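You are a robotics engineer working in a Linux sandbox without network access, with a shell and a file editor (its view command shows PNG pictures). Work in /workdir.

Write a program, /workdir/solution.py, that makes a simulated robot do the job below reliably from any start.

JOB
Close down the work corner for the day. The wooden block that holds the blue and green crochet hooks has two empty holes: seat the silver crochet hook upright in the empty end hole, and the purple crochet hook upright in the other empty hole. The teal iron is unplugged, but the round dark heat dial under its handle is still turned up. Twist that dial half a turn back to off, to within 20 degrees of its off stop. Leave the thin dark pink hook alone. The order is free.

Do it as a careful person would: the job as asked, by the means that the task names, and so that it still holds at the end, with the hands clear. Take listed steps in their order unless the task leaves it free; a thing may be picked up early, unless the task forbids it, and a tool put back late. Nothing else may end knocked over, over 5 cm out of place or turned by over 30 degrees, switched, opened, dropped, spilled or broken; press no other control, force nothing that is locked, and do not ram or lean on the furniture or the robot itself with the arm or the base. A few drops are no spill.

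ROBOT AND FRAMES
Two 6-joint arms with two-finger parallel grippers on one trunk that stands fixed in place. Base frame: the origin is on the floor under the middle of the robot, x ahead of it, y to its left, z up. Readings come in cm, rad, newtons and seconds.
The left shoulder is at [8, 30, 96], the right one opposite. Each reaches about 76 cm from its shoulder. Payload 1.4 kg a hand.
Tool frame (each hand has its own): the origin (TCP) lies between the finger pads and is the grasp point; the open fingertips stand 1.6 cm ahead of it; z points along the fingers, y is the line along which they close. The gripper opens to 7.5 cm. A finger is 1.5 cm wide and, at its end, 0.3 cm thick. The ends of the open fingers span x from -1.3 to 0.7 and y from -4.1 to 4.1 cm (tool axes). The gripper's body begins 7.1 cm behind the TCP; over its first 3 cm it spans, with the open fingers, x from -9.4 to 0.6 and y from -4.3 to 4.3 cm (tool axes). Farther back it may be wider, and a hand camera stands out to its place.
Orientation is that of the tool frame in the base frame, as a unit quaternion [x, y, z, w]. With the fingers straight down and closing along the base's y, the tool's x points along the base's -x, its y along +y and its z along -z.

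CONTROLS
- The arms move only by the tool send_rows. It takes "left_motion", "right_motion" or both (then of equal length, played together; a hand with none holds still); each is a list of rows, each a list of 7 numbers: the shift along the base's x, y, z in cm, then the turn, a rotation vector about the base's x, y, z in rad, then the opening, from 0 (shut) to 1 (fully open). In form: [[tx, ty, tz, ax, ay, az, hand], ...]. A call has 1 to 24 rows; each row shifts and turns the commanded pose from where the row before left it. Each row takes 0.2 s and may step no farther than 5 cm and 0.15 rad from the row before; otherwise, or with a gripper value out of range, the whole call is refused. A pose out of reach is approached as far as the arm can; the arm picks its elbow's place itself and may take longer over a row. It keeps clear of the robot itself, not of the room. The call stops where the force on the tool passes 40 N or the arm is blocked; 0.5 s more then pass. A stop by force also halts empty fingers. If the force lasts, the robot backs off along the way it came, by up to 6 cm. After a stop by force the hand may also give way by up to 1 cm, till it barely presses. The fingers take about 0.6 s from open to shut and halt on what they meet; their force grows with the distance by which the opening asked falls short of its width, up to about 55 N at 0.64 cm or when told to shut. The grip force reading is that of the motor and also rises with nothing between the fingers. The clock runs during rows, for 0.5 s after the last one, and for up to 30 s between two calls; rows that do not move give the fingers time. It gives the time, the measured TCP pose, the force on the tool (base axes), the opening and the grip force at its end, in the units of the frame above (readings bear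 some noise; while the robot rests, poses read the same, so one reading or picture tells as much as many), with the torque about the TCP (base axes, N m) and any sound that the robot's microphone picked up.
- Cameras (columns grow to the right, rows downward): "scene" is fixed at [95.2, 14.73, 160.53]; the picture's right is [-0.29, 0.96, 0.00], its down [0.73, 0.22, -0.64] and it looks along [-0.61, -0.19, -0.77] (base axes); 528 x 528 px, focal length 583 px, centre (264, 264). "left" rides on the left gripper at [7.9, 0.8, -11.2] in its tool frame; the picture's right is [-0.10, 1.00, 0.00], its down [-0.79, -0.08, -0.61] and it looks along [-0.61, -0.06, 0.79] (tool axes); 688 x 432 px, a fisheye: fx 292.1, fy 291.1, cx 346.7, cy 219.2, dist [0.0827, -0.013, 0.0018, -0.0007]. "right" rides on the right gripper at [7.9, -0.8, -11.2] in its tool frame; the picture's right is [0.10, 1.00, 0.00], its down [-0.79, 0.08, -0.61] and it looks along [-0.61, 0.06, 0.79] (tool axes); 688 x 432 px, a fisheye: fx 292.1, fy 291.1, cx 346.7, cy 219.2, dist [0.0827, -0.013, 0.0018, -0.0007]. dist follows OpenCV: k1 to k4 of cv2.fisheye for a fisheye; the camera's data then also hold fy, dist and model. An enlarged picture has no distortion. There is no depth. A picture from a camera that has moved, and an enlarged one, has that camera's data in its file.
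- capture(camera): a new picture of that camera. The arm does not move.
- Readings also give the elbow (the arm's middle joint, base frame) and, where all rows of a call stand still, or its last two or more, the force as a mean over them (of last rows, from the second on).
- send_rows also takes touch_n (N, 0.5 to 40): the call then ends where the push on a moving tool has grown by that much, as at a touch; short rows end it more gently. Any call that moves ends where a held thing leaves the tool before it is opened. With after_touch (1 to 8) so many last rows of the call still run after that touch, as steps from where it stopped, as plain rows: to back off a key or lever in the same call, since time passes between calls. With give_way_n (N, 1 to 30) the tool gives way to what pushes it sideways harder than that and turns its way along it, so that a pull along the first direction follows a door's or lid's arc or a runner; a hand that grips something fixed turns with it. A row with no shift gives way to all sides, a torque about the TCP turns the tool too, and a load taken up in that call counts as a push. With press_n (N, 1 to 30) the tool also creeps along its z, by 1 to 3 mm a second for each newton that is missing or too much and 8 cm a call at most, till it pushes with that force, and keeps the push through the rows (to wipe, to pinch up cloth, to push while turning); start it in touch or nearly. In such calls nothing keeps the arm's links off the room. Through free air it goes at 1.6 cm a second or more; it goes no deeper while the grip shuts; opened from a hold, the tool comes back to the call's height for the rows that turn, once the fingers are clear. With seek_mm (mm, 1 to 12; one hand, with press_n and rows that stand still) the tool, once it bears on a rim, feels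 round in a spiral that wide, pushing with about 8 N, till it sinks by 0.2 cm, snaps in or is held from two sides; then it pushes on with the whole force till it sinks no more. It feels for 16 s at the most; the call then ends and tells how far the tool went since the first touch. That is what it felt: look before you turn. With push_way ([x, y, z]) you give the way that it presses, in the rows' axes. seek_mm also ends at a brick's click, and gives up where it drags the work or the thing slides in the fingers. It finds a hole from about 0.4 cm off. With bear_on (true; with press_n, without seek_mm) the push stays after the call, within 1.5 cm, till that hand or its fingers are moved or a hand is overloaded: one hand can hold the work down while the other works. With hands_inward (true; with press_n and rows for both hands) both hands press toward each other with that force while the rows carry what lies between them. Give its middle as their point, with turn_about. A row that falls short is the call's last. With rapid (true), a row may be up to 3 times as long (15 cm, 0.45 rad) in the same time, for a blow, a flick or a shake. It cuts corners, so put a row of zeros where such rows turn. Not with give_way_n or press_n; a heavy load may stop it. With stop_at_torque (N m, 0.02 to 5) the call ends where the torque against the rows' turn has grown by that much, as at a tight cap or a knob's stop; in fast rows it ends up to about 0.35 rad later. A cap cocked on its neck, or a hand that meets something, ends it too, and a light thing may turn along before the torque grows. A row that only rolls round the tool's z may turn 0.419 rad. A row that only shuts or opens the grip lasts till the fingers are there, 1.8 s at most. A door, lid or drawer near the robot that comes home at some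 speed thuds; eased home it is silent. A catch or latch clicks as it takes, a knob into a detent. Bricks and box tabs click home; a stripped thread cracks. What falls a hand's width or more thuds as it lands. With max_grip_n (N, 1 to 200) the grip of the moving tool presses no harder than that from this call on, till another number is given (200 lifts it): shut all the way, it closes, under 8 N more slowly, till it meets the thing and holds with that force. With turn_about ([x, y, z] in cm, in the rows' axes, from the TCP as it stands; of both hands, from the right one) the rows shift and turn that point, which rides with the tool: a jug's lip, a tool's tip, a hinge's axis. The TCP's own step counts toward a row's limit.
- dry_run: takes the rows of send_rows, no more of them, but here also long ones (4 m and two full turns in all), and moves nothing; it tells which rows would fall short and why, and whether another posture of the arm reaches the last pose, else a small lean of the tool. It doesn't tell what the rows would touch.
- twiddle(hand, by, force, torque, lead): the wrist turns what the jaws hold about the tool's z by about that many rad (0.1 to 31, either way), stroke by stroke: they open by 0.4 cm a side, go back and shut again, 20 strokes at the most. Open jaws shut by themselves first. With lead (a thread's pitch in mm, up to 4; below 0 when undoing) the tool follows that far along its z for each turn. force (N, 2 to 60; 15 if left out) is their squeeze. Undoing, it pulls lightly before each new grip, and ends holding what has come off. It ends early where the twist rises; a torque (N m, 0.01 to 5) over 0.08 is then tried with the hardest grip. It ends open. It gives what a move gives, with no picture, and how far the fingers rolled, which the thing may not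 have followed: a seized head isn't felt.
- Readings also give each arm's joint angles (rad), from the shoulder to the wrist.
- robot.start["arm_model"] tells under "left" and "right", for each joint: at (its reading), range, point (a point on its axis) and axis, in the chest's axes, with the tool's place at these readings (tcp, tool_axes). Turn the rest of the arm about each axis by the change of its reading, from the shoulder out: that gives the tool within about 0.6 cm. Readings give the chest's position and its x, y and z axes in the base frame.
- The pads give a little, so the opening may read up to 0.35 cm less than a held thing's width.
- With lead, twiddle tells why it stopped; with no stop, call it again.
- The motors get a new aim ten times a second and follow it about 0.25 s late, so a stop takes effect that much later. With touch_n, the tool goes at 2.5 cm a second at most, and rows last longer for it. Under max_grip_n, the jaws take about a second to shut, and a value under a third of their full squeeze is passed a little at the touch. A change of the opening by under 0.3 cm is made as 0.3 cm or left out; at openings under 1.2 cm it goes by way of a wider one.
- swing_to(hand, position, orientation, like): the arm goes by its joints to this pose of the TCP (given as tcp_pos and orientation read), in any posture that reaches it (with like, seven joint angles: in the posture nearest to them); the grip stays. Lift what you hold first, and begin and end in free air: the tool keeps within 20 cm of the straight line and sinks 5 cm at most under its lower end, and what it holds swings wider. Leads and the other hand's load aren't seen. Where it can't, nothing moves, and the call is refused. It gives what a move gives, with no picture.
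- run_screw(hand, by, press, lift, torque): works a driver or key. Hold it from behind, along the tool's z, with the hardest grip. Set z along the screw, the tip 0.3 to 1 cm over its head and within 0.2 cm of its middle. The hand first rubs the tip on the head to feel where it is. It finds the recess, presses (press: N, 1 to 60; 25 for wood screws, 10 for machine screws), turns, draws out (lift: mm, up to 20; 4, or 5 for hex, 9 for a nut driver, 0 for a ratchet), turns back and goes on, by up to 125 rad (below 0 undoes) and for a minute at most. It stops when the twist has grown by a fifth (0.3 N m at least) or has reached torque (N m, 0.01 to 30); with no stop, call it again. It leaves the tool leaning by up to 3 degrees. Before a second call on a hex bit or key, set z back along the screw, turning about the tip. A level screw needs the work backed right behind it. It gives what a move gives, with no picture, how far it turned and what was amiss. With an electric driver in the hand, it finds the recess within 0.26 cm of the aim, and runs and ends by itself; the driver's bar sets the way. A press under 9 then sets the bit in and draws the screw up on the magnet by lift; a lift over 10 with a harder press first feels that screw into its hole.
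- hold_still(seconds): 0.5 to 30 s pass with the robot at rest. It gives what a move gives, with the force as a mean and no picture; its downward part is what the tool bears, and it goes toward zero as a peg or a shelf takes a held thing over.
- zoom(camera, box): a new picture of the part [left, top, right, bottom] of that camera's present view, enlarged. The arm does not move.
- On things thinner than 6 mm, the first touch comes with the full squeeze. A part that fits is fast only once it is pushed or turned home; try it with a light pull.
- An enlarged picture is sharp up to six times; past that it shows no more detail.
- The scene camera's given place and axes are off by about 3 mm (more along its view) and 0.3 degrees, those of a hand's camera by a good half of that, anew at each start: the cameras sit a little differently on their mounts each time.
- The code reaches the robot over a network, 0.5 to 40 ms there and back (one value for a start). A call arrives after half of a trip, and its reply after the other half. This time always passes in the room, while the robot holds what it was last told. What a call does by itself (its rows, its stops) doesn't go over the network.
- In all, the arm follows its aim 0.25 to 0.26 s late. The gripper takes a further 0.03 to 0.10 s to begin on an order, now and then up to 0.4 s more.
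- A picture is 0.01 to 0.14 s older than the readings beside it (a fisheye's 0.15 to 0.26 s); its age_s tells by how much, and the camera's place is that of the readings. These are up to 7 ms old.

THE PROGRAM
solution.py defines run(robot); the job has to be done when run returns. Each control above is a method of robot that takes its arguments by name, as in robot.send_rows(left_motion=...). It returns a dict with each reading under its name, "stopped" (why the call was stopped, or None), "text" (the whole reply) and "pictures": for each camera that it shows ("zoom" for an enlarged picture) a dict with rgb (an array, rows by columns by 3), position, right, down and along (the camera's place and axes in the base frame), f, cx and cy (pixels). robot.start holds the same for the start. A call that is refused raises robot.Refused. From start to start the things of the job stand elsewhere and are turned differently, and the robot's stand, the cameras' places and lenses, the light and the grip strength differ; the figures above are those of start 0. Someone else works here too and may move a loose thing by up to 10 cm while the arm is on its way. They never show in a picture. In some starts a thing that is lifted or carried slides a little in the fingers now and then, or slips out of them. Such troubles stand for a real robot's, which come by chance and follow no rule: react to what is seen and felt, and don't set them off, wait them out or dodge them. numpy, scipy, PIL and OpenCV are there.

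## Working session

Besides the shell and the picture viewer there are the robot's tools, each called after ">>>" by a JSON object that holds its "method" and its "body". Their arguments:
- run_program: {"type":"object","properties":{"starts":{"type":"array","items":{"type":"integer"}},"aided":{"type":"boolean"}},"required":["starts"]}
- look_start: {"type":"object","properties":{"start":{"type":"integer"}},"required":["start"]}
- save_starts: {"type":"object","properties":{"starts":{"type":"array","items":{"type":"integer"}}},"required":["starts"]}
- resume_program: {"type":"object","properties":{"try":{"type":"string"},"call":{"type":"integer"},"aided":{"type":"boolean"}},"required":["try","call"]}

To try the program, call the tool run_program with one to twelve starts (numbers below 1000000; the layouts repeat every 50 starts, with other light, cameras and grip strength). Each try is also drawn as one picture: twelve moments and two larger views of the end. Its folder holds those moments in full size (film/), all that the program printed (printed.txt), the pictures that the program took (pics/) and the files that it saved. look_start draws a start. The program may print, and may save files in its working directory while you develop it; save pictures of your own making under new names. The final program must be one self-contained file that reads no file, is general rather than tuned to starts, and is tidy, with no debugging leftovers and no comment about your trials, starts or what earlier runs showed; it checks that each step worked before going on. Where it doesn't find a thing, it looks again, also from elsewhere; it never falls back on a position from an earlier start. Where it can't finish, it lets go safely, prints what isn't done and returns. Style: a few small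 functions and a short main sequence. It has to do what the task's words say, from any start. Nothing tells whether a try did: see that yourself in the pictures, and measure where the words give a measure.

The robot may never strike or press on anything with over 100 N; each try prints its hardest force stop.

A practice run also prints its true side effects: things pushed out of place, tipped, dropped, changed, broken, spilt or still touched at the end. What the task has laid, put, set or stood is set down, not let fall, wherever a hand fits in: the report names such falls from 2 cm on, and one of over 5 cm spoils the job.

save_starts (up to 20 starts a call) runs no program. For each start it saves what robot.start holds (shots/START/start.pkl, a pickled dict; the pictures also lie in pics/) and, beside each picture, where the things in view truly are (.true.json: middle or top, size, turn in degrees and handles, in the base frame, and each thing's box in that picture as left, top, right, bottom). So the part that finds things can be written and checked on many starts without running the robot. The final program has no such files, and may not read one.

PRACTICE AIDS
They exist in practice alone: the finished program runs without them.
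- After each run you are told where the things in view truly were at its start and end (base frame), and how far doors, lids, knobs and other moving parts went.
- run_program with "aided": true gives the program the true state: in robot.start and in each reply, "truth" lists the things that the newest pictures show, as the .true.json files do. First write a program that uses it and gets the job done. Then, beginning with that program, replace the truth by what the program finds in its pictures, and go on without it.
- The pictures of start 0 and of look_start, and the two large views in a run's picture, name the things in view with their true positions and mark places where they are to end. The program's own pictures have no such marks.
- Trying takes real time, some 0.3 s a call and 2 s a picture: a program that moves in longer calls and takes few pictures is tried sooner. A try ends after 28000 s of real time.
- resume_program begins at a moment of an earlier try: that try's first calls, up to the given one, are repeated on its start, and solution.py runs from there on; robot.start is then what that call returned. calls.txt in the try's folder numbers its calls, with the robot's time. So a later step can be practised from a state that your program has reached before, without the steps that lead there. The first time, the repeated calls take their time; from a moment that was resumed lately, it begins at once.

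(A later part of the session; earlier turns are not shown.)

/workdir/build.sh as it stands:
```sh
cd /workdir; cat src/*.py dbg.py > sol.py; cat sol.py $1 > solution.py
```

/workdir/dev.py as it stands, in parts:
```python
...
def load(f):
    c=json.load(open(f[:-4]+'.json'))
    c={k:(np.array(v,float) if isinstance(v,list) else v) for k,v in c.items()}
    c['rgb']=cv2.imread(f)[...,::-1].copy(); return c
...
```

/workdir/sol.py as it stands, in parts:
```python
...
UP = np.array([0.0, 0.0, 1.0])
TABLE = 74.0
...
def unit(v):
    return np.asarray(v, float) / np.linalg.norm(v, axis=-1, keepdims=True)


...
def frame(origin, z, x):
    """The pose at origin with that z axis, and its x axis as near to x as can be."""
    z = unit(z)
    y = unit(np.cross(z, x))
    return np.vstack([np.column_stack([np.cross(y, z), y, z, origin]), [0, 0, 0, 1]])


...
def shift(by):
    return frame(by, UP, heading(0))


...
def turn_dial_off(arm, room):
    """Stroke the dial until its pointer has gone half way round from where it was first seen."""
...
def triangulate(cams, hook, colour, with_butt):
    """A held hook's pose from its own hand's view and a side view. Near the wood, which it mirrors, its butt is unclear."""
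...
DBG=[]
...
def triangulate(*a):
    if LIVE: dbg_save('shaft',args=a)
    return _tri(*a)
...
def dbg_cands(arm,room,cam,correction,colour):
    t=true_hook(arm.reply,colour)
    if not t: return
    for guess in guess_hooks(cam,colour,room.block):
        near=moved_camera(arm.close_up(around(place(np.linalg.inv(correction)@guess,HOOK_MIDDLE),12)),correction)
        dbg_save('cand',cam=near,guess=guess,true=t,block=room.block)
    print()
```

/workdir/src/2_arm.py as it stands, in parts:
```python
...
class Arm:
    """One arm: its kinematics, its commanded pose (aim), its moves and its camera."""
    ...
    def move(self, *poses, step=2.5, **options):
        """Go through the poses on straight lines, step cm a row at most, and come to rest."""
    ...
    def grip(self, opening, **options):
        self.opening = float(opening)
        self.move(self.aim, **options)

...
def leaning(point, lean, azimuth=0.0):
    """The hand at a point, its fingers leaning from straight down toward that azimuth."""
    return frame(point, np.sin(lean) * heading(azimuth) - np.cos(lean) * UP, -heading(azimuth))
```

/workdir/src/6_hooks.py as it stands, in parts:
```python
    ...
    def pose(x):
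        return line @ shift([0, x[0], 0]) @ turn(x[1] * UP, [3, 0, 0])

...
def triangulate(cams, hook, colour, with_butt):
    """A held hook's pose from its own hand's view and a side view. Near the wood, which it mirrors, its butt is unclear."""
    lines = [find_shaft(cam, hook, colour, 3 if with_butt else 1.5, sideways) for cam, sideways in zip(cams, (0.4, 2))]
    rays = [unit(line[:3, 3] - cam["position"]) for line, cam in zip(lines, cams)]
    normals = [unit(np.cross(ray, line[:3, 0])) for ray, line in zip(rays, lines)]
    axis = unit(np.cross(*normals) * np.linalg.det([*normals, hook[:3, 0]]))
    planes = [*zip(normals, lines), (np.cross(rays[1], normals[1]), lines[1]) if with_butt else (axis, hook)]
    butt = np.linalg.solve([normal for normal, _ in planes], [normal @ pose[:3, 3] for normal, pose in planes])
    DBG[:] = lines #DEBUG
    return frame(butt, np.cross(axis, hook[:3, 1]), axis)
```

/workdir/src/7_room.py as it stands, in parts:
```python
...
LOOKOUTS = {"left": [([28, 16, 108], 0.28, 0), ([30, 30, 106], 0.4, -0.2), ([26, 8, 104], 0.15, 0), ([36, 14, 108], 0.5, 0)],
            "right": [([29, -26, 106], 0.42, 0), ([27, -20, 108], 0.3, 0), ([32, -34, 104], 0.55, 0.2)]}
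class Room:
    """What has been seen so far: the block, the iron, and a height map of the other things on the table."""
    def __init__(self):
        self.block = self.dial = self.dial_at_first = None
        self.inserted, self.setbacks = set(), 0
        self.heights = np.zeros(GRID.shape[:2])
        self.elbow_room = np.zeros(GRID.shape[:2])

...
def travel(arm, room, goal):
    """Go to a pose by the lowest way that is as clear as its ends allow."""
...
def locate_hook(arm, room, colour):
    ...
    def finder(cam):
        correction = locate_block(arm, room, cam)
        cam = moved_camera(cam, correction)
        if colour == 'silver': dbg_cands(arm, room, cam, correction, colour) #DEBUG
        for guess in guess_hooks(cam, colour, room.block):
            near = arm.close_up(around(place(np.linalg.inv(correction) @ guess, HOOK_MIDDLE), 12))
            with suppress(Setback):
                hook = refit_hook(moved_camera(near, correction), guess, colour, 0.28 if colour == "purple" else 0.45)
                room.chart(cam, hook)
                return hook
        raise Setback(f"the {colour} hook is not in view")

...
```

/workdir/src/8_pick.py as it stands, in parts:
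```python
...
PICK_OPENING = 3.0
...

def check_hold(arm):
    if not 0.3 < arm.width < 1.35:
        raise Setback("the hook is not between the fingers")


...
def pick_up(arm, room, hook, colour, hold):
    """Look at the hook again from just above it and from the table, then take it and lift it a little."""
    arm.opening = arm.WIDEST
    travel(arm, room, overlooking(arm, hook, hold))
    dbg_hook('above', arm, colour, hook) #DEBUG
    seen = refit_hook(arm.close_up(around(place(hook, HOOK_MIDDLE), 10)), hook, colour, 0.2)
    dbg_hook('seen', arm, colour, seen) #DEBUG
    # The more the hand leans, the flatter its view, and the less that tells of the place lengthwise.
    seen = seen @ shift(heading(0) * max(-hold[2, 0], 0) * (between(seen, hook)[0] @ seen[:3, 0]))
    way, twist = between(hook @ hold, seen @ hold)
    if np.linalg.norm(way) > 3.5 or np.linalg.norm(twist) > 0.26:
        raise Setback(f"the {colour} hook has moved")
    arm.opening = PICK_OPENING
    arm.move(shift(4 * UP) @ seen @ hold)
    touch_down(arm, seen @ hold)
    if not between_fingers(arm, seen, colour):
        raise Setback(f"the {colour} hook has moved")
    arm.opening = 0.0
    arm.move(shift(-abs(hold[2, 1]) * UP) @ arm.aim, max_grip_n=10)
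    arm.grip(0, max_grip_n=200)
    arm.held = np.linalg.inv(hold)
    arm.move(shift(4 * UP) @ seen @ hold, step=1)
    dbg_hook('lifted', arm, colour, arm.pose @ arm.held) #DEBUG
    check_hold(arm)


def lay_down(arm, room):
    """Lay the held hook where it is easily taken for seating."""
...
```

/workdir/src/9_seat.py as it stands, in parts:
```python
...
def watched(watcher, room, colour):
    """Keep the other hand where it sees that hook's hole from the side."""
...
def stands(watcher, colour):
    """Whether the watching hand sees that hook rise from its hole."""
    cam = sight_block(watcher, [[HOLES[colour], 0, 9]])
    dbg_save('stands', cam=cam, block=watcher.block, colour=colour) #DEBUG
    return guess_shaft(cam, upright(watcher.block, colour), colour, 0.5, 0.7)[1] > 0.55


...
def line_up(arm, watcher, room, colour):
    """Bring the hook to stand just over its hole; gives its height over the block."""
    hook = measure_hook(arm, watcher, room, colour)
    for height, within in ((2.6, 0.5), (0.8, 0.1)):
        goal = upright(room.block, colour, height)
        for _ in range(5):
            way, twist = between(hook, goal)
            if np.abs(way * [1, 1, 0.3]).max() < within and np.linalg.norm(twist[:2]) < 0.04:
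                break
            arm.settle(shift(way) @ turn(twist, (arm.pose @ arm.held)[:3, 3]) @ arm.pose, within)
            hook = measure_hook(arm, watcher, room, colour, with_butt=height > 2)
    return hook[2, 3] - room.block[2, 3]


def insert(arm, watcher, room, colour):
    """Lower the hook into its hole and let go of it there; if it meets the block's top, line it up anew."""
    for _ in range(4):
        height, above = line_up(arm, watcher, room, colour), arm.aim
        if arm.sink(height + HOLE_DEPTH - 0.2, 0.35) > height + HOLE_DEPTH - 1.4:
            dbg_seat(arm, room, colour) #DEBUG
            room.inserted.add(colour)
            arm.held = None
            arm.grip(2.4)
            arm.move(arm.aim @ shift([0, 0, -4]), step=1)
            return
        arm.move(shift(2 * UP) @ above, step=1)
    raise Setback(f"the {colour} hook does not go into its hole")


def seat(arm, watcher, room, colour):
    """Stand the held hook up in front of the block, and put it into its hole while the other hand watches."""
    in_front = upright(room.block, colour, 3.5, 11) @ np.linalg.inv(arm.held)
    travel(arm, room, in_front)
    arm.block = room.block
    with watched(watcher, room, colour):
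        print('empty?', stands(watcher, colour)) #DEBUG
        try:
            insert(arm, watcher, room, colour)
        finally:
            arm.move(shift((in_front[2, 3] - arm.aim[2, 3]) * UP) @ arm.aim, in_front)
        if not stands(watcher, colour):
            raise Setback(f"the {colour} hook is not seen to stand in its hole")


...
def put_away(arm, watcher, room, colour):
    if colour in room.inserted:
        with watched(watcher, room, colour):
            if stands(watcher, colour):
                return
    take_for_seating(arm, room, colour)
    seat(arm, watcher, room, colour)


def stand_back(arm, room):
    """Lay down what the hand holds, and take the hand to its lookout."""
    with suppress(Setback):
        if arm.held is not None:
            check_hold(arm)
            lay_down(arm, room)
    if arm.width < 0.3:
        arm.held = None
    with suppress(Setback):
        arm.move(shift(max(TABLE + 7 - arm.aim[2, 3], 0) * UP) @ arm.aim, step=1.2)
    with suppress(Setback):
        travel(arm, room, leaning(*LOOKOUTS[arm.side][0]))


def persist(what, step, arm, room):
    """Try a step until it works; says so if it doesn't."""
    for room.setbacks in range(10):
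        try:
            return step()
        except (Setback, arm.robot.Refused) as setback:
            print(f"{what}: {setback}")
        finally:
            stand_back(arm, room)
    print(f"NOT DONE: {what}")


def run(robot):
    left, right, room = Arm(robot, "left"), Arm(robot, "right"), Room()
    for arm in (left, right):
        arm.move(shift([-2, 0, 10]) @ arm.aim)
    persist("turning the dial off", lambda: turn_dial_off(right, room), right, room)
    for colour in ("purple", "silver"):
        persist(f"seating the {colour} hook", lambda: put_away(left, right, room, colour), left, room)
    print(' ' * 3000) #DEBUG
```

View /workdir/my/a.png

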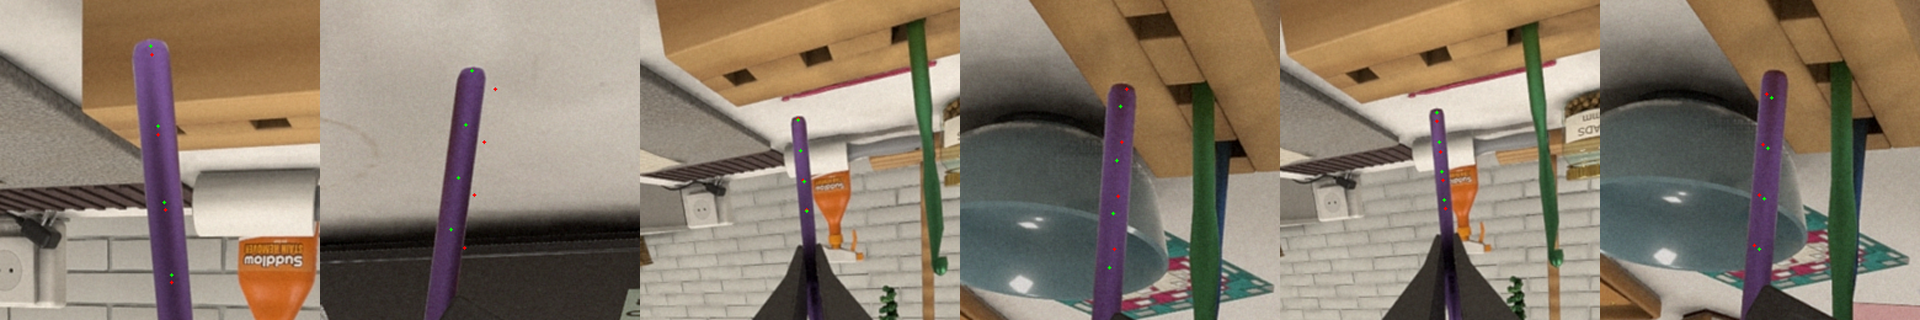

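```bash
cd /workdir && cat > t22.py <<'E'
from sol import *
import pickle,glob,io,contextlib,sys
from multiprocessing import Pool
def one(f):
    cams,hook,colour,wb=pickle.load(open(f,'rb'))['args']; o=io.StringIO()
    try:
        with contextlib.redirect_stdout(o): h=triangulate(cams,hook,colour,wb)
    except Setback: return f,colour,wb,None
    out=[]
    for cam,line in zip(cams,DBG):
        ray=unit(line[:3,3]-cam['position']); n=np.cross(ray,np.cross(ray,line[:3,0]))
        out.append(n@(line[:3,3]-h[:3,3])/(n@h[:3,0]))
    return f,colour,wb,out
R=Pool(4).map(one,sorted(glob.glob('runs/025_*/d*_shaft.pkl')))
last=None
for f,c,wb,o in R:
    k=(f.split('/')[1],c)
    if k!=last: print('\n',*k,end=': '); last=k
    print('%s%.1f/%.1f'%('' if wb else '*',*o) if o else '-',end='  ')
E
python t22.py
```

```text
 025_start19 purple: 0.0/-0.0  -0.5/0.0  -0.5/-0.0  *0.9/1.3  *0.6/1.3  *0.7/1.2  
 025_start19 silver: 0.3/-0.0  0.1/-0.0  0.1/0.0  *0.1/1.1  *0.1/1.1  *0.1/1.1  *0.0/0.4  *0.1/0.8  
 025_start2 purple: -0.0/0.0  -0.0/-0.0  -0.0/-0.0  *0.9/1.5  *0.9/1.4  *0.7/1.3  
 025_start2 silver: 0.1/-0.0  -0.2/0.0  -0.1/-0.0  *0.7/0.8  *0.7/0.8  
 025_start25 purple: 0.0/-0.0  -0.0/-0.0  -0.1/0.0  *0.9/1.4  *0.9/1.2  *0.6/1.3  
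 025_start25 silver: 0.2/-0.0  -0.0/0.0  *0.7/1.2  *0.6/1.0  *0.7/1.0  
 025_start6 purple: 0.0/-0.0  0.0/0.0  *0.9/1.5  
 025_start6 silver: 0.3/-0.0  -0.0/-0.0  *0.7/1.3  *0.2/1.3  
 025_start7 purple: 0.0/-0.0  -0.0/-0.0  -0.1/-0.0  *1.0/1.3  *0.1/1.2  *0.8/1.3  
 025_start7 silver: 0.1/0.0  -0.1/-0.0  -0.2/-0.0  *0.6/0.8  *0.0/0.8  
```

```bash
cd /workdir && cat > ed.py <<'E'
def sub(f,a,b):
    f='/workdir/src/'+f if '/' not in f else f
    s=open(f).read(); assert s.count(a)==1,(f,a,s.count(a)); open(f,'w').write(s.replace(a,b))
E
python - <<'E'
from ed import sub
sub('6_hooks.py','''    planes = [*zip(normals, lines), (np.cross(rays[1], normals[1]), lines[1]) if with_butt else (axis, hook)]
    butt = np.linalg.solve([normal for normal, _ in planes], [normal @ pose[:3, 3] for normal, pose in planes])
    DBG[:] = lines #DEBUG
    return frame(butt, np.cross(axis, hook[:3, 1]), axis)
''','''    offsets = [normal @ line[:3, 3] for normal, line in zip(normals, lines)]
    ends = zip(np.cross(rays, normals), lines) if with_butt else [(axis, hook)]
    butts = [np.linalg.solve([*normals, normal], [*offsets, normal @ end[:3, 3]]) for normal, end in ends]
    DBG[:] = lines #DEBUG
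    return frame(min(butts, key=axis.dot), np.cross(axis, hook[:3, 1]), axis)
''')
sub('7_room.py','else 0.45)','else 0.48)')
sub('7_room.py','self.inserted, self.setbacks','self.brought, self.setbacks')
sub('7_room.py',"        if colour == 'silver': dbg_cands(arm, room, cam, correction, colour) #DEBUG\n",'')
sub('8_pick.py','''def check_hold(arm):
    if not 0.3 < arm.width < 1.35:
''','''def holds_hook(arm):
    return arm.held is not None and 0.3 < arm.width < 1.35


def check_hold(arm):
    if not holds_hook(arm):
''')
sub('8_pick.py','''    arm.opening = 0.0
    arm.move(shift(-abs(hold[2, 1]) * UP) @ arm.aim, max_grip_n=10)
    arm.grip(0, max_grip_n=200)
    arm.held = np.linalg.inv(hold)
''','''    arm.opening, arm.held = 0.0, np.linalg.inv(hold)
    arm.move(shift(-abs(hold[2, 1]) * UP) @ arm.aim, max_grip_n=10)
    arm.grip(0, max_grip_n=200)
    check_hold(arm)
''')
f='9_seat.py'
sub(f,'(2.6, 0.5)','(3.0, 0.5)')
sub(f,'            room.inserted.add(colour)\n','')
sub(f,'''    arm.block = room.block
    with watched(watcher, room, colour):
        print('empty?', stands(watcher, colour)) #DEBUG
''','''    arm.block = room.block
    room.brought.add(colour)
    with watched(watcher, room, colour):
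''')
sub(f,'''    if colour in room.inserted:
''','''    if holds_hook(arm):
        lay_down(arm, room)
    if colour in room.brought:
''')
s=open('src/'+f).read()
s=s[:s.index('def stand_back')]+'''def stand_back(arm, room):
    """Lay down what the hand holds, and take the hand to its lookout."""
    with suppress(Exception):
        if holds_hook(arm):
            lay_down(arm, room)
        elif arm.held is not None:
            arm.held = None
            arm.grip(PICK_OPENING)
    with suppress(Exception):
        arm.move(shift(max(TABLE + 7 - arm.aim[2, 3], 0) * UP) @ arm.aim, step=1.2)
    with suppress(Exception):
        travel(arm, room, leaning(*LOOKOUTS[arm.side][0]))


def persist(what, step, arm, room):
    """Try a step until it works; says so if it doesn't."""
    for room.setbacks in range(10):
        try:
            return step()
        except Exception as trouble:
            if not isinstance(trouble, Setback): import traceback; print('Error', traceback.format_exc()) #DEBUG
            print(f"{what}: {trouble}")
        finally:
            stand_back(arm, room)
    print(f"NOT DONE: {what}")


def run(robot):
    left, right, room = Arm(robot, "left"), Arm(robot, "right"), Room()
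    for arm in (left, right):
        with suppress(Setback):
            arm.move(shift([-2, 0, 10]) @ arm.aim)
    persist("turning the dial off", lambda: turn_dial_off(right, room), right, room)
    for colour in ("purple", "silver"):
        persist(f"seating the {colour} hook", lambda: put_away(left, right, room, colour), left, room)
    print(' ' * 3000) #DEBUG

'''
open('src/'+f,'w').write(s)
E
sh build.sh; python -c "import sol"; ls runs | sed 's/.*start//' | sort -nu | tr '\n' ' '
```

```text
0 1 2 3 4 5 6 7 8 10 11 14 16 19 22 24 25 27 
```

>>> {"method": "run_program", "body": {"starts": [9,11,12,13,14,15,16,17,18,20,21,23], "aided": true}}

```text
start 9: the program ran to its end; ended at 245 s after 184 calls; force stops 0; side effects: none; picture: runs/026_start9/film.png
truly, at the start (base frame, cm): iron heat dial middle [43.0, -22.5, 81.9], turned to 180.0 degrees (shut 0.0, open 270.0); crochet hook middle [35.1, 4.8, 74.4], turned 50.0 degrees; fourth hook slot top [52.0, 9.0, 75.0], turned -90.0 degrees; crochet hook middle [44.6, 31.2, 74.4], turned 52.0 degrees; third hook slot top [52.0, 13.0, 75.0], turned -90.0 degrees; iron middle [43.0, -21.0, 81.6], turned -90.0 degrees; crochet hook middle [52.0, 21.0, 82.5], turned 9.0 degrees; crochet hook middle [51.5, 17.5, 82.4], turned 136.0 degrees; yarn scale tare button middle [33.4, 43.5, 75.9], slid to -0.0 (shut 0.0, open 0.2); hook stand middle [52.0, 15.0, 76.7], turned -90.0 degrees; yarn scale middle [42.0, 49.0, 74.9], turned -90.0 degrees; bead bowl middle [63.0, 31.0, 76.6], turned -90.0 degrees; cotton lining middle [69.5, -25.4, 75.3], its own corners [[59.6, -14.7, 75.3], [58.5, -34.1, 75.3], [78.1, -35.4, 75.7], [79.3, -16.0, 75.3]], 100% lying open; granny square middle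 [65.0, 47.0, 74.3], its own corners [[57.1, 50.0, 74.3], [62.0, 39.1, 74.3], [72.9, 44.0, 74.3], [68.0, 54.9, 74.3]], 100% lying open; felt pressing mat middle [69.0, -19.5, 74.6], turned -90.0 degrees; crochet hook middle [68.0, 13.0, 74.2], turned -90.0 degrees
truly, at the end (base frame, cm): iron heat dial middle [43.0, -22.5, 81.9], turned to 0.5 degrees (shut 0.0, open 270.0); crochet hook middle [51.9, 9.0, 82.5], turned -159.0 degrees; fourth hook slot top [52.0, 9.0, 75.0], turned -90.0 degrees; crochet hook middle [52.1, 13.1, 82.5], turned 58.0 degrees; third hook slot top [52.0, 13.0, 75.0], turned -90.0 degrees; iron middle [43.0, -21.0, 81.6], turned -90.0 degrees; crochet hook middle [51.5, 17.5, 82.4], turned 136.0 degrees; crochet hook middle [52.0, 21.0, 82.5], turned -116.0 degrees; hook stand middle [52.0, 15.0, 76.7], turned -90.0 degrees; yarn scale tare button middle [33.4, 43.5, 75.9], slid to -0.0 (shut 0.0, open 0.2)
truly, parts that move: iron heat dial turns from 0 (shut) to 270 (open) degrees: 180 at the start, -0 to 180 on the way, 0.5 at the end; yarn scale tare button slides from 0 (shut) to 2 (open) mm: -0 at the start, -0 to -0 on the way, -0 at the end

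start 11: the program ran to its end; ended at 284 s after 212 calls; force stops 0; side effects: none; picture: runs/026_start11/film.png
truly, at the start (base frame, cm): iron heat dial middle [43.0, -17.5, 81.9], turned to 180.0 degrees (shut 0.0, open 270.0); crochet hook middle [35.1, 16.7, 74.4], turned -127.0 degrees; fourth hook slot top [52.0, 14.0, 75.0], turned -90.0 degrees; crochet hook middle [37.3, 37.7, 74.4], turned 41.0 degrees; third hook slot top [52.0, 18.0, 75.0], turned -90.0 degrees; crochet hook middle [52.0, 26.0, 82.5], turned 9.0 degrees; crochet hook middle [51.5, 22.5, 82.4], turned 136.0 degrees; iron middle [43.0, -16.0, 81.6], turned -90.0 degrees; hook stand middle [52.0, 20.0, 76.7], turned -90.0 degrees; yarn scale tare button middle [33.4, 48.5, 75.9], slid to -0.0 (shut 0.0, open 0.2); bead bowl middle [63.0, 36.0, 76.6], turned -90.0 degrees; yarn scale middle [42.0, 54.0, 74.9], turned -90.0 degrees; cotton lining middle [69.5, -20.4, 75.3], its own corners [[59.6, -9.7, 75.3], [58.5, -29.1, 75.3], [78.1, -30.4, 75.7], [79.3, -11.0, 75.3]], 100% lying open; crochet hook middle [68.0, 18.0, 74.2], turned -90.0 degrees; felt pressing mat middle [69.0, -14.5, 74.6], turned -90.0 degrees; granny square middle [65.0, 52.0, 74.3], its own corners [[57.1, 55.0, 74.3], [62.0, 44.1, 74.3], [72.9, 49.0, 74.3], [68.0, 59.9, 74.3]], 100% lying open
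truly, at the end (base frame, cm): iron heat dial middle [43.0, -17.5, 81.9], turned to 0.1 degrees (shut 0.0, open 270.0); crochet hook middle [52.4, 13.9, 82.5], turned -12.0 degrees; fourth hook slot top [52.0, 14.0, 75.0], turned -90.0 degrees; crochet hook middle [52.0, 18.2, 82.5], turned 54.0 degrees; third hook slot top [52.0, 18.0, 75.0], turned -90.0 degrees; iron middle [43.0, -16.0, 81.6], turned -90.0 degrees; crochet hook middle [51.5, 22.5, 82.4], turned 136.0 degrees; crochet hook middle [52.0, 26.0, 82.5], turned -57.0 degrees; hook stand middle [52.0, 20.0, 76.7], turned -90.0 degrees
truly, parts that move: iron heat dial turns from 0 (shut) to 270 (open) degrees: 180 at the start, 0.1 to 180 on the way, 0.1 at the end; yarn scale tare button slides from 0 (shut) to 2 (open) mm: -0 at the start, -0 to -0 on the way, -0 at the end

start 12: the program ran to its end; ended at 274 s after 212 calls; force stops 0; side effects: none; picture: runs/026_start12/film.png
truly, at the start (base frame, cm): iron heat dial middle [43.0, -17.5, 81.9], turned to 180.0 degrees (shut 0.0, open 270.0); crochet hook middle [40.1, 18.4, 74.4], turned 67.0 degrees; fourth hook slot top [52.0, 14.0, 75.0], turned -90.0 degrees; crochet hook middle [42.9, 37.3, 74.4], turned 1.0 degrees; third hook slot top [52.0, 18.0, 75.0], turned -90.0 degrees; crochet hook middle [52.0, 26.0, 82.5], turned 9.0 degrees; crochet hook middle [51.5, 22.5, 82.4], turned 136.0 degrees; iron middle [43.0, -16.0, 81.6], turned -90.0 degrees; hook stand middle [52.0, 20.0, 76.7], turned -90.0 degrees; yarn scale tare button middle [33.4, 48.5, 75.9], slid to -0.0 (shut 0.0, open 0.2); bead bowl middle [63.0, 36.0, 76.6], turned -90.0 degrees; yarn scale middle [42.0, 54.0, 74.9], turned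 -90.0 degrees; cotton lining middle [69.5, -20.4, 75.3], its own corners [[59.6, -9.7, 75.3], [58.5, -29.1, 75.3], [78.1, -30.4, 75.7], [79.3, -11.0, 75.3]], 100% lying open; crochet hook middle [68.0, 18.0, 74.2], turned -90.0 degrees; felt pressing mat middle [69.0, -14.5, 74.6], turned -90.0 degrees; granny square middle [65.0, 52.0, 74.3], its own corners [[57.1, 55.0, 74.3], [62.0, 44.1, 74.3], [72.9, 49.0, 74.3], [68.0, 59.9, 74.3]], 100% lying open
truly, at the end (base frame, cm): iron heat dial middle [43.2, -17.5, 81.9], turned to 0.2 degrees (shut 0.0, open 270.0); crochet hook middle [52.0, 14.0, 82.5], turned 128.0 degrees; fourth hook slot top [52.0, 14.0, 75.0], turned -90.0 degrees; crochet hook middle [51.9, 18.1, 82.5], turned 54.0 degrees; third hook slot top [52.0, 18.0, 75.0], turned -90.0 degrees; iron middle [43.2, -16.0, 81.6], turned -90.0 degrees; crochet hook middle [51.5, 22.5, 82.4], turned 136.0 degrees; crochet hook middle [52.0, 26.0, 82.5], turned -122.0 degrees; hook stand middle [52.0, 20.0, 76.7], turned -90.0 degrees
truly, parts that move: iron heat dial turns from 0 (shut) to 270 (open) degrees: 180 at the start, -0 to 180 on the way, 0.2 at the end; yarn scale tare button slides from 0 (shut) to 2 (open) mm: -0 at the start, -0 to -0 on the way, -0 at the end

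start 13: the program ran to its end; ended at 322 s after 254 calls; force stops 0; side effects: none; picture: runs/026_start13/film.png
truly, at the start (base frame, cm): iron heat dial middle [48.0, -22.5, 81.9], turned to 180.0 degrees (shut 0.0, open 270.0); crochet hook middle [41.5, 4.7, 74.4], turned 148.0 degrees; fourth hook slot top [57.0, 9.0, 75.0], turned -90.0 degrees; crochet hook middle [51.9, 29.3, 74.4], turned 34.0 degrees; third hook slot top [57.0, 13.0, 75.0], turned -90.0 degrees; iron middle [48.0, -21.0, 81.6], turned -90.0 degrees; yarn scale tare button middle [38.4, 43.5, 75.9], slid to -0.0 (shut 0.0, open 0.2); crochet hook middle [57.0, 21.0, 82.5], turned 9.0 degrees; crochet hook middle [56.5, 17.5, 82.4], turned 136.0 degrees; yarn scale middle [47.0, 49.0, 74.9], turned -90.0 degrees; hook stand middle [57.0, 15.0, 76.7], turned -90.0 degrees; bead bowl middle [68.0, 31.0, 76.6], turned -90.0 degrees; granny square middle [70.0, 47.0, 74.3], its own corners [[62.1, 50.0, 74.3], [67.0, 39.1, 74.3], [77.9, 44.0, 74.3], [73.0, 54.9, 74.3]], 100% lying open; cotton lining middle [74.5, -25.4, 75.3], its own corners [[64.6, -14.7, 75.3], [63.5, -34.1, 75.3], [83.1, -35.4, 75.7], [84.3, -16.0, 75.3]], 100% lying open; felt pressing mat middle [74.0, -19.5, 74.6], turned -90.0 degrees; crochet hook middle [73.0, 13.0, 74.2], turned -90.0 degrees
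truly, at the end (base frame, cm): iron heat dial middle [48.1, -22.5, 81.9], turned to 0.6 degrees (shut 0.0, open 270.0); crochet hook middle [57.2, 9.1, 82.5], turned -163.0 degrees; fourth hook slot top [57.1, 9.0, 75.0], turned -90.0 degrees; crochet hook middle [57.1, 13.1, 82.5], turned 53.0 degrees; third hook slot top [57.0, 13.0, 75.0], turned -90.0 degrees; iron middle [48.1, -21.0, 81.6], turned -90.0 degrees; crochet hook middle [56.5, 17.5, 82.4], turned 136.0 degrees; crochet hook middle [57.0, 21.0, 82.5], turned -123.0 degrees; hook stand middle [57.0, 15.0, 76.7], turned -90.0 degrees; yarn scale tare button middle [38.4, 43.5, 75.9], slid to -0.0 (shut 0.0, open 0.2)
truly, parts that move: iron heat dial turns from 0 (shut) to 270 (open) degrees: 180 at the start, -0 to 180 on the way, 0.6 at the end; yarn scale tare button slides from 0 (shut) to 2 (open) mm: -0 at the start, -0 to -0 on the way, -0 at the end

start 14: the program ran to its end; ended at 593 s after 449 calls; force stops 0; side effects: none; picture: runs/026_start14/film.png
truly, at the start (base frame, cm): iron heat dial middle [48.0, -17.5, 81.9], turned to 180.0 degrees (shut 0.0, open 270.0); crochet hook middle [42.7, 14.1, 74.4], turned 104.0 degrees; fourth hook slot top [57.0, 14.0, 75.0], turned -90.0 degrees; crochet hook middle [50.2, 35.9, 74.4], turned 102.0 degrees; third hook slot top [57.0, 18.0, 75.0], turned -90.0 degrees; crochet hook middle [57.0, 26.0, 82.5], turned 9.0 degrees; iron middle [48.0, -16.0, 81.6], turned -90.0 degrees; crochet hook middle [56.5, 22.5, 82.4], turned 136.0 degrees; yarn scale tare button middle [38.4, 48.5, 75.9], slid to -0.0 (shut 0.0, open 0.2); hook stand middle [57.0, 20.0, 76.7], turned -90.0 degrees; yarn scale middle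 [47.0, 54.0, 74.9], turned -90.0 degrees; bead bowl middle [68.0, 36.0, 76.6], turned -90.0 degrees; crochet hook middle [73.0, 18.0, 74.2], turned -90.0 degrees; cotton lining middle [74.5, -20.4, 75.3], its own corners [[64.6, -9.7, 75.3], [63.5, -29.1, 75.3], [83.1, -30.4, 75.7], [84.3, -11.0, 75.3]], 100% lying open; granny square middle [70.0, 52.0, 74.3], its own corners [[62.1, 55.0, 74.3], [67.0, 44.1, 74.3], [77.9, 49.0, 74.3], [73.0, 59.9, 74.3]], 100% lying open; felt pressing mat middle [74.0, -14.5, 74.6], turned -90.0 degrees
truly, at the end (base frame, cm): iron heat dial middle [48.4, -17.4, 81.9], turned to 0.6 degrees (shut 0.0, open 270.0); crochet hook middle [56.8, 14.0, 82.5], turned -127.0 degrees; fourth hook slot top [57.0, 14.0, 75.0], turned -90.0 degrees; crochet hook middle [57.5, 17.4, 82.4], turned -51.0 degrees; third hook slot top [57.0, 18.0, 75.0], turned -90.0 degrees; iron middle [48.5, -15.9, 81.6], turned -92.0 degrees; crochet hook middle [56.4, 22.5, 82.4], turned 136.0 degrees; crochet hook middle [57.0, 26.0, 82.5], turned -98.0 degrees; hook stand middle [57.0, 20.0, 76.7], turned -90.0 degrees
truly, parts that move: iron heat dial turns from 0 (shut) to 270 (open) degrees: 180 at the start, -0 to 180 on the way, 0.6 at the end; yarn scale tare button slides from 0 (shut) to 2 (open) mm: -0 at the start, -0 to -0 on the way, -0 at the end

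start 15: the program ran to its end; ended at 275 s after 222 calls; force stops 0; side effects: none; picture: runs/026_start15/film.png
truly, at the start (base frame, cm): iron heat dial middle [48.0, -27.5, 81.9], turned to 180.0 degrees (shut 0.0, open 270.0); crochet hook middle [42.3, 10.8, 74.4], turned -93.0 degrees; fourth hook slot top [57.0, 4.0, 75.0], turned -90.0 degrees; crochet hook middle [51.4, 24.7, 74.4], turned 28.0 degrees; third hook slot top [57.0, 8.0, 75.0], turned -90.0 degrees; iron middle [48.0, -26.0, 81.6], turned -90.0 degrees; yarn scale tare button middle [38.4, 38.5, 75.9], slid to -0.0 (shut 0.0, open 0.2); yarn scale middle [47.0, 44.0, 74.9], turned -90.0 degrees; crochet hook middle [57.0, 16.0, 82.5], turned 9.0 degrees; crochet hook middle [56.5, 12.5, 82.4], turned 136.0 degrees; hook stand middle [57.0, 10.0, 76.7], turned -90.0 degrees; bead bowl middle [68.0, 26.0, 76.6], turned -90.0 degrees; granny square middle [70.0, 42.0, 74.3], its own corners [[62.1, 45.0, 74.3], [67.0, 34.1, 74.3], [77.9, 39.0, 74.3], [73.0, 49.9, 74.3]], 100% lying open; cotton lining middle [74.5, -30.4, 75.3], its own corners [[64.6, -19.7, 75.3], [63.5, -39.1, 75.3], [83.1, -40.4, 75.7], [84.3, -21.0, 75.3]], 100% lying open; felt pressing mat middle [74.0, -24.5, 74.6], turned -90.0 degrees; crochet hook middle [73.0, 8.0, 74.2], turned -90.0 degrees
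truly, at the end (base frame, cm): iron heat dial middle [48.6, -27.5, 81.9], turned to 0.5 degrees (shut 0.0, open 270.0); crochet hook middle [56.9, 4.2, 82.5], turned -160.0 degrees; fourth hook slot top [57.0, 4.0, 75.0], turned -90.0 degrees; crochet hook middle [57.0, 7.9, 82.5], turned 37.0 degrees; third hook slot top [57.0, 8.0, 75.0], turned -90.0 degrees; iron middle [48.7, -26.0, 81.6], turned -92.0 degrees; crochet hook middle [56.4, 12.5, 82.4], turned 136.0 degrees; crochet hook middle [57.0, 16.0, 82.5], turned 132.0 degrees; yarn scale tare button middle [38.4, 38.5, 75.9], slid to -0.0 (shut 0.0, open 0.2); hook stand middle [57.0, 10.0, 76.7], turned -90.0 degrees
truly, parts that move: iron heat dial turns from 0 (shut) to 270 (open) degrees: 180 at the start, 0 to 180 on the way, 0.5 at the end; yarn scale tare button slides from 0 (shut) to 2 (open) mm: -0 at the start, -0 to -0 on the way, -0 at the end

start 16: the program ran to its end; ended at 294 s after 223 calls; force stops 0; side effects: none; picture: runs/026_start16/film.png
truly, at the start (base frame, cm): iron heat dial middle [48.0, -17.5, 81.9], turned to 180.0 degrees (shut 0.0, open 270.0); crochet hook middle [33.8, 11.9, 74.4], turned 85.0 degrees; fourth hook slot top [57.0, 14.0, 75.0], turned -90.0 degrees; crochet hook middle [51.3, 36.3, 74.4], turned -151.0 degrees; third hook slot top [57.0, 18.0, 75.0], turned -90.0 degrees; crochet hook middle [57.0, 26.0, 82.5], turned 9.0 degrees; crochet hook middle [56.5, 22.5, 82.4], turned 136.0 degrees; iron middle [48.0, -16.0, 81.6], turned -90.0 degrees; yarn scale tare button middle [38.4, 48.5, 75.9], slid to -0.0 (shut 0.0, open 0.2); hook stand middle [57.0, 20.0, 76.7], turned -90.0 degrees; yarn scale middle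 [47.0, 54.0, 74.9], turned -90.0 degrees; bead bowl middle [68.0, 36.0, 76.6], turned -90.0 degrees; crochet hook middle [73.0, 18.0, 74.2], turned -90.0 degrees; cotton lining middle [74.5, -20.4, 75.3], its own corners [[64.6, -9.7, 75.3], [63.5, -29.1, 75.3], [83.1, -30.4, 75.7], [84.3, -11.0, 75.3]], 100% lying open; felt pressing mat middle [74.0, -14.5, 74.6], turned -90.0 degrees; granny square middle [70.0, 52.0, 74.3], its own corners [[62.1, 55.0, 74.3], [67.0, 44.1, 74.3], [77.9, 49.0, 74.3], [73.0, 59.9, 74.3]], 100% lying open
truly, at the end (base frame, cm): iron heat dial middle [48.1, -17.5, 81.9], turned to 0.7 degrees (shut 0.0, open 270.0); crochet hook middle [56.9, 14.2, 82.5], turned -96.0 degrees; fourth hook slot top [56.8, 14.0, 75.0], turned -91.0 degrees; crochet hook middle [57.0, 17.9, 82.5], turned 53.0 degrees; third hook slot top [56.9, 18.0, 75.0], turned -91.0 degrees; iron middle [48.1, -16.0, 81.6], turned -90.0 degrees; crochet hook middle [56.4, 22.5, 82.4], turned 135.0 degrees; crochet hook middle [57.0, 26.0, 82.5], turned -110.0 degrees; hook stand middle [56.9, 20.0, 76.7], turned -91.0 degrees
truly, parts that move: iron heat dial turns from 0 (shut) to 270 (open) degrees: 180 at the start, -0 to 180 on the way, 0.7 at the end; yarn scale tare button slides from 0 (shut) to 2 (open) mm: -0 at the start, -0 to -0 on the way, -0 at the end

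start 17: the program ran to its end; ended at 306 s after 239 calls; force stops 0; side effects: none; picture: runs/026_start17/film.png
truly, at the start (base frame, cm): iron heat dial middle [53.0, -22.5, 81.9], turned to 180.0 degrees (shut 0.0, open 270.0); crochet hook middle [43.6, 3.4, 74.4], turned -91.0 degrees; fourth hook slot top [62.0, 9.0, 75.0], turned -90.0 degrees; crochet hook middle [48.6, 25.2, 74.4], turned -65.0 degrees; third hook slot top [62.0, 13.0, 75.0], turned -90.0 degrees; yarn scale tare button middle [43.4, 43.5, 75.9], slid to -0.0 (shut 0.0, open 0.2); iron middle [53.0, -21.0, 81.6], turned -90.0 degrees; crochet hook middle [62.0, 21.0, 82.5], turned 9.0 degrees; crochet hook middle [61.5, 17.5, 82.4], turned 136.0 degrees; yarn scale middle [52.0, 49.0, 74.9], turned -90.0 degrees; hook stand middle [62.0, 15.0, 76.7], turned -90.0 degrees; bead bowl middle [73.0, 31.0, 76.6], turned -90.0 degrees; granny square middle [75.0, 47.0, 74.3], its own corners [[67.1, 50.0, 74.3], [72.0, 39.1, 74.3], [82.9, 44.0, 74.3], [78.0, 54.9, 74.3]], 100% lying open; cotton lining middle [79.5, -25.4, 75.3], its own corners [[69.6, -14.7, 75.3], [68.5, -34.1, 75.3], [88.1, -35.4, 75.7], [89.3, -16.0, 75.3]], 100% lying open; felt pressing mat middle [79.0, -19.5, 74.6], turned -90.0 degrees; crochet hook middle [78.0, 13.0, 74.2], turned -90.0 degrees
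truly, at the end (base frame, cm): iron heat dial middle [53.0, -22.5, 81.9], turned to 0.7 degrees (shut 0.0, open 270.0); crochet hook middle [61.9, 9.1, 82.5], turned 152.0 degrees; fourth hook slot top [62.0, 9.0, 75.0], turned -90.0 degrees; crochet hook middle [62.0, 13.2, 82.5], turned 62.0 degrees; third hook slot top [62.0, 13.0, 75.0], turned -90.0 degrees; iron middle [53.0, -21.0, 81.6], turned -90.0 degrees; crochet hook middle [61.4, 17.6, 82.4], turned 132.0 degrees; crochet hook middle [62.0, 21.0, 82.5], turned -46.0 degrees; yarn scale tare button middle [43.4, 43.5, 75.9], slid to -0.0 (shut 0.0, open 0.2)
truly, parts that move: iron heat dial turns from 0 (shut) to 270 (open) degrees: 180 at the start, -0 to 180 on the way, 0.7 at the end; yarn scale tare button slides from 0 (shut) to 2 (open) mm: -0 at the start, -0 to -0 on the way, -0 at the end

start 18: the program ran to its end; ended at 353 s after 265 calls; force stops 0; side effects: none; picture: runs/026_start18/film.png
truly, at the start (base frame, cm): iron heat dial middle [53.0, -22.5, 81.9], turned to 180.0 degrees (shut 0.0, open 270.0); crochet hook middle [52.2, 10.3, 74.4], turned -77.0 degrees; fourth hook slot top [62.0, 9.0, 75.0], turned -90.0 degrees; crochet hook middle [57.3, 28.6, 74.4], turned 16.0 degrees; third hook slot top [62.0, 13.0, 75.0], turned -90.0 degrees; yarn scale tare button middle [43.4, 43.5, 75.9], slid to -0.0 (shut 0.0, open 0.2); iron middle [53.0, -21.0, 81.6], turned -90.0 degrees; crochet hook middle [62.0, 21.0, 82.5], turned 9.0 degrees; crochet hook middle [61.5, 17.5, 82.4], turned 136.0 degrees; yarn scale middle [52.0, 49.0, 74.9], turned -90.0 degrees; hook stand middle [62.0, 15.0, 76.7], turned -90.0 degrees; bead bowl middle [73.0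, 31.0, 76.6], turned -90.0 degrees; granny square middle [75.0, 47.0, 74.3], its own corners [[67.1, 50.0, 74.3], [72.0, 39.1, 74.3], [82.9, 44.0, 74.3], [78.0, 54.9, 74.3]], 100% lying open; cotton lining middle [79.5, -25.4, 75.3], its own corners [[69.6, -14.7, 75.3], [68.5, -34.1, 75.3], [88.1, -35.4, 75.7], [89.3, -16.0, 75.3]], 100% lying open; felt pressing mat middle [79.0, -19.5, 74.6], turned -90.0 degrees; crochet hook middle [78.0, 13.0, 74.2], turned -90.0 degrees
truly, at the end (base frame, cm): iron heat dial middle [53.0, -22.5, 81.9], turned to 0.3 degrees (shut 0.0, open 270.0); crochet hook middle [61.9, 9.2, 82.5], turned -177.0 degrees; fourth hook slot top [62.0, 9.0, 75.0], turned -90.0 degrees; crochet hook middle [61.8, 13.1, 82.5], turned 47.0 degrees; third hook slot top [62.0, 13.0, 75.0], turned -90.0 degrees; iron middle [53.0, -21.0, 81.6], turned -90.0 degrees; crochet hook middle [61.5, 17.5, 82.4], turned 136.0 degrees; crochet hook middle [62.0, 21.0, 82.5], turned 164.0 degrees; yarn scale tare button middle [43.4, 43.5, 75.9], slid to -0.0 (shut 0.0, open 0.2)
truly, parts that move: iron heat dial turns from 0 (shut) to 270 (open) degrees: 180 at the start, 0 to 180.2 on the way, 0.3 at the end; yarn scale tare button slides from 0 (shut) to 2 (open) mm: -0 at the start, -0 to -0 on the way, -0 at the end

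start 20: the program ran to its end; ended at 300 s after 230 calls; force stops 0; side effects: none; picture: runs/026_start20/film.png
truly, at the start (base frame, cm): iron heat dial middle [53.0, -22.5, 81.9], turned to 180.0 degrees (shut 0.0, open 270.0); crochet hook middle [46.7, 9.6, 74.4], turned 49.0 degrees; fourth hook slot top [62.0, 9.0, 75.0], turned -90.0 degrees; crochet hook middle [54.2, 32.3, 74.4], turned 21.0 degrees; third hook slot top [62.0, 13.0, 75.0], turned -90.0 degrees; yarn scale tare button middle [43.4, 43.5, 75.9], slid to -0.0 (shut 0.0, open 0.2); iron middle [53.0, -21.0, 81.6], turned -90.0 degrees; crochet hook middle [62.0, 21.0, 82.5], turned 9.0 degrees; crochet hook middle [61.5, 17.5, 82.4], turned 136.0 degrees; yarn scale middle [52.0, 49.0, 74.9], turned -90.0 degrees; hook stand middle [62.0, 15.0, 76.7], turned -90.0 degrees; bead bowl middle [73.0, 31.0, 76.6], turned -90.0 degrees; granny square middle [75.0, 47.0, 74.3], its own corners [[67.1, 50.0, 74.3], [72.0, 39.1, 74.3], [82.9, 44.0, 74.3], [78.0, 54.9, 74.3]], 100% lying open; cotton lining middle [79.5, -25.4, 75.3], its own corners [[69.6, -14.7, 75.3], [68.5, -34.1, 75.3], [88.1, -35.4, 75.7], [89.3, -16.0, 75.3]], 100% lying open; felt pressing mat middle [79.0, -19.5, 74.6], turned -90.0 degrees; crochet hook middle [78.0, 13.0, 74.2], turned -90.0 degrees
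truly, at the end (base frame, cm): iron heat dial middle [53.2, -22.5, 81.9], turned to 0.3 degrees (shut 0.0, open 270.0); crochet hook middle [61.9, 9.0, 82.5], turned 80.0 degrees; fourth hook slot top [62.0, 9.0, 75.0], turned -90.0 degrees; crochet hook middle [61.9, 13.0, 82.5], turned 54.0 degrees; third hook slot top [62.0, 13.0, 75.0], turned -90.0 degrees; iron middle [53.2, -21.0, 81.6], turned -90.0 degrees; crochet hook middle [61.5, 17.5, 82.4], turned 136.0 degrees; crochet hook middle [62.0, 21.0, 82.5], turned -134.0 degrees
truly, parts that move: iron heat dial turns from 0 (shut) to 270 (open) degrees: 180 at the start, -0 to 180 on the way, 0.3 at the end; yarn scale tare button slides from 0 (shut) to 2 (open) mm: -0 at the start, -0 to -0 on the way, -0 at the end

start 21: the program ran to its end; ended at 265 s after 209 calls; force stops 0; side effects: none; picture: runs/026_start21/film.png
truly, at the start (base frame, cm): iron heat dial middle [43.0, -22.5, 81.9], turned to 180.0 degrees (shut 0.0, open 270.0); crochet hook middle [36.3, 12.4, 74.4], turned 29.0 degrees; fourth hook slot top [52.0, 9.0, 75.0], turned -90.0 degrees; crochet hook middle [44.5, 33.4, 74.4], turned -42.0 degrees; third hook slot top [52.0, 13.0, 75.0], turned -90.0 degrees; iron middle [43.0, -21.0, 81.6], turned -90.0 degrees; crochet hook middle [52.0, 21.0, 82.5], turned 9.0 degrees; crochet hook middle [51.5, 17.5, 82.4], turned 136.0 degrees; yarn scale tare button middle [33.4, 43.5, 75.9], slid to -0.0 (shut 0.0, open 0.2); hook stand middle [52.0, 15.0, 76.7], turned -90.0 degrees; yarn scale middle [42.0, 49.0, 74.9], turned -90.0 degrees; bead bowl middle [63.0, 31.0, 76.6], turned -90.0 degrees; cotton lining middle [69.5, -25.4, 75.3], its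 own corners [[59.6, -14.7, 75.3], [58.5, -34.1, 75.3], [78.1, -35.4, 75.7], [79.3, -16.0, 75.3]], 100% lying open; granny square middle [65.0, 47.0, 74.3], its own corners [[57.1, 50.0, 74.3], [62.0, 39.1, 74.3], [72.9, 44.0, 74.3], [68.0, 54.9, 74.3]], 100% lying open; felt pressing mat middle [69.0, -19.5, 74.6], turned -90.0 degrees; crochet hook middle [68.0, 13.0, 74.2], turned -90.0 degrees
truly, at the end (base frame, cm): iron heat dial middle [43.0, -22.5, 81.9], turned to 0.6 degrees (shut 0.0, open 270.0); crochet hook middle [52.0, 8.9, 82.5], turned -156.0 degrees; fourth hook slot top [52.0, 9.0, 75.0], turned -90.0 degrees; crochet hook middle [51.9, 13.0, 82.5], turned 51.0 degrees; third hook slot top [52.0, 13.0, 75.0], turned -90.0 degrees; iron middle [43.0, -21.0, 81.6], turned -90.0 degrees; crochet hook middle [51.5, 17.5, 82.4], turned 136.0 degrees; crochet hook middle [52.0, 21.0, 82.5], turned -118.0 degrees; hook stand middle [52.0, 15.0, 76.7], turned -90.0 degrees; yarn scale tare button middle [33.4, 43.5, 75.9], slid to -0.0 (shut 0.0, open 0.2)
truly, parts that move: iron heat dial turns from 0 (shut) to 270 (open) degrees: 180 at the start, -0 to 180.4 on the way, 0.6 at the end; yarn scale tare button slides from 0 (shut) to 2 (open) mm: -0 at the start, -0 to -0 on the way, -0 at the end

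start 23: the program ran to its end; ended at 293 s after 223 calls; force stops 0; side effects: none; picture: runs/026_start23/film.png
truly, at the start (base frame, cm): iron heat dial middle [48.0, -27.5, 81.9], turned to 180.0 degrees (shut 0.0, open 270.0); crochet hook middle [47.0, -1.6, 74.4], turned 113.0 degrees; fourth hook slot top [57.0, 4.0, 75.0], turned -90.0 degrees; crochet hook middle [52.9, 26.4, 74.4], turned -110.0 degrees; third hook slot top [57.0, 8.0, 75.0], turned -90.0 degrees; iron middle [48.0, -26.0, 81.6], turned -90.0 degrees; yarn scale tare button middle [38.4, 38.5, 75.9], slid to -0.0 (shut 0.0, open 0.2); yarn scale middle [47.0, 44.0, 74.9], turned -90.0 degrees; crochet hook middle [57.0, 16.0, 82.5], turned 9.0 degrees; crochet hook middle [56.5, 12.5, 82.4], turned 136.0 degrees; hook stand middle [57.0, 10.0, 76.7], turned -90.0 degrees; bead bowl middle [68.0, 26.0, 76.6], turned -90.0 degrees; granny square middle [70.0, 42.0, 74.3], its own corners [[62.1, 45.0, 74.3], [67.0, 34.1, 74.3], [77.9, 39.0, 74.3], [73.0, 49.9, 74.3]], 100% lying open; cotton lining middle [74.5, -30.4, 75.3], its own corners [[64.6, -19.7, 75.3], [63.5, -39.1, 75.3], [83.1, -40.4, 75.7], [84.3, -21.0, 75.3]], 100% lying open; felt pressing mat middle [74.0, -24.5, 74.6], turned -90.0 degrees; crochet hook middle [73.0, 8.0, 74.2], turned -90.0 degrees
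truly, at the end (base frame, cm): iron heat dial middle [49.2, -27.5, 81.9], turned to 0.6 degrees (shut 0.0, open 270.0); crochet hook middle [56.9, 4.0, 82.5], turned -157.0 degrees; fourth hook slot top [57.0, 4.0, 75.0], turned -90.0 degrees; crochet hook middle [57.0, 8.0, 82.5], turned 55.0 degrees; third hook slot top [57.0, 8.0, 75.0], turned -90.0 degrees; iron middle [49.3, -26.0, 81.6], turned -93.0 degrees; crochet hook middle [56.5, 12.5, 82.4], turned 136.0 degrees; crochet hook middle [57.0, 16.0, 82.5], turned -126.0 degrees; yarn scale tare button middle [38.4, 38.5, 75.9], slid to -0.0 (shut 0.0, open 0.2); hook stand middle [57.0, 10.0, 76.7], turned -90.0 degrees
truly, parts that move: iron heat dial turns from 0 (shut) to 270 (open) degrees: 180 at the start, -0 to 180.2 on the way, 0.6 at the end; yarn scale tare button slides from 0 (shut) to 2 (open) mm: -0 at the start, -0 to -0 on the way, -0 at the end
```

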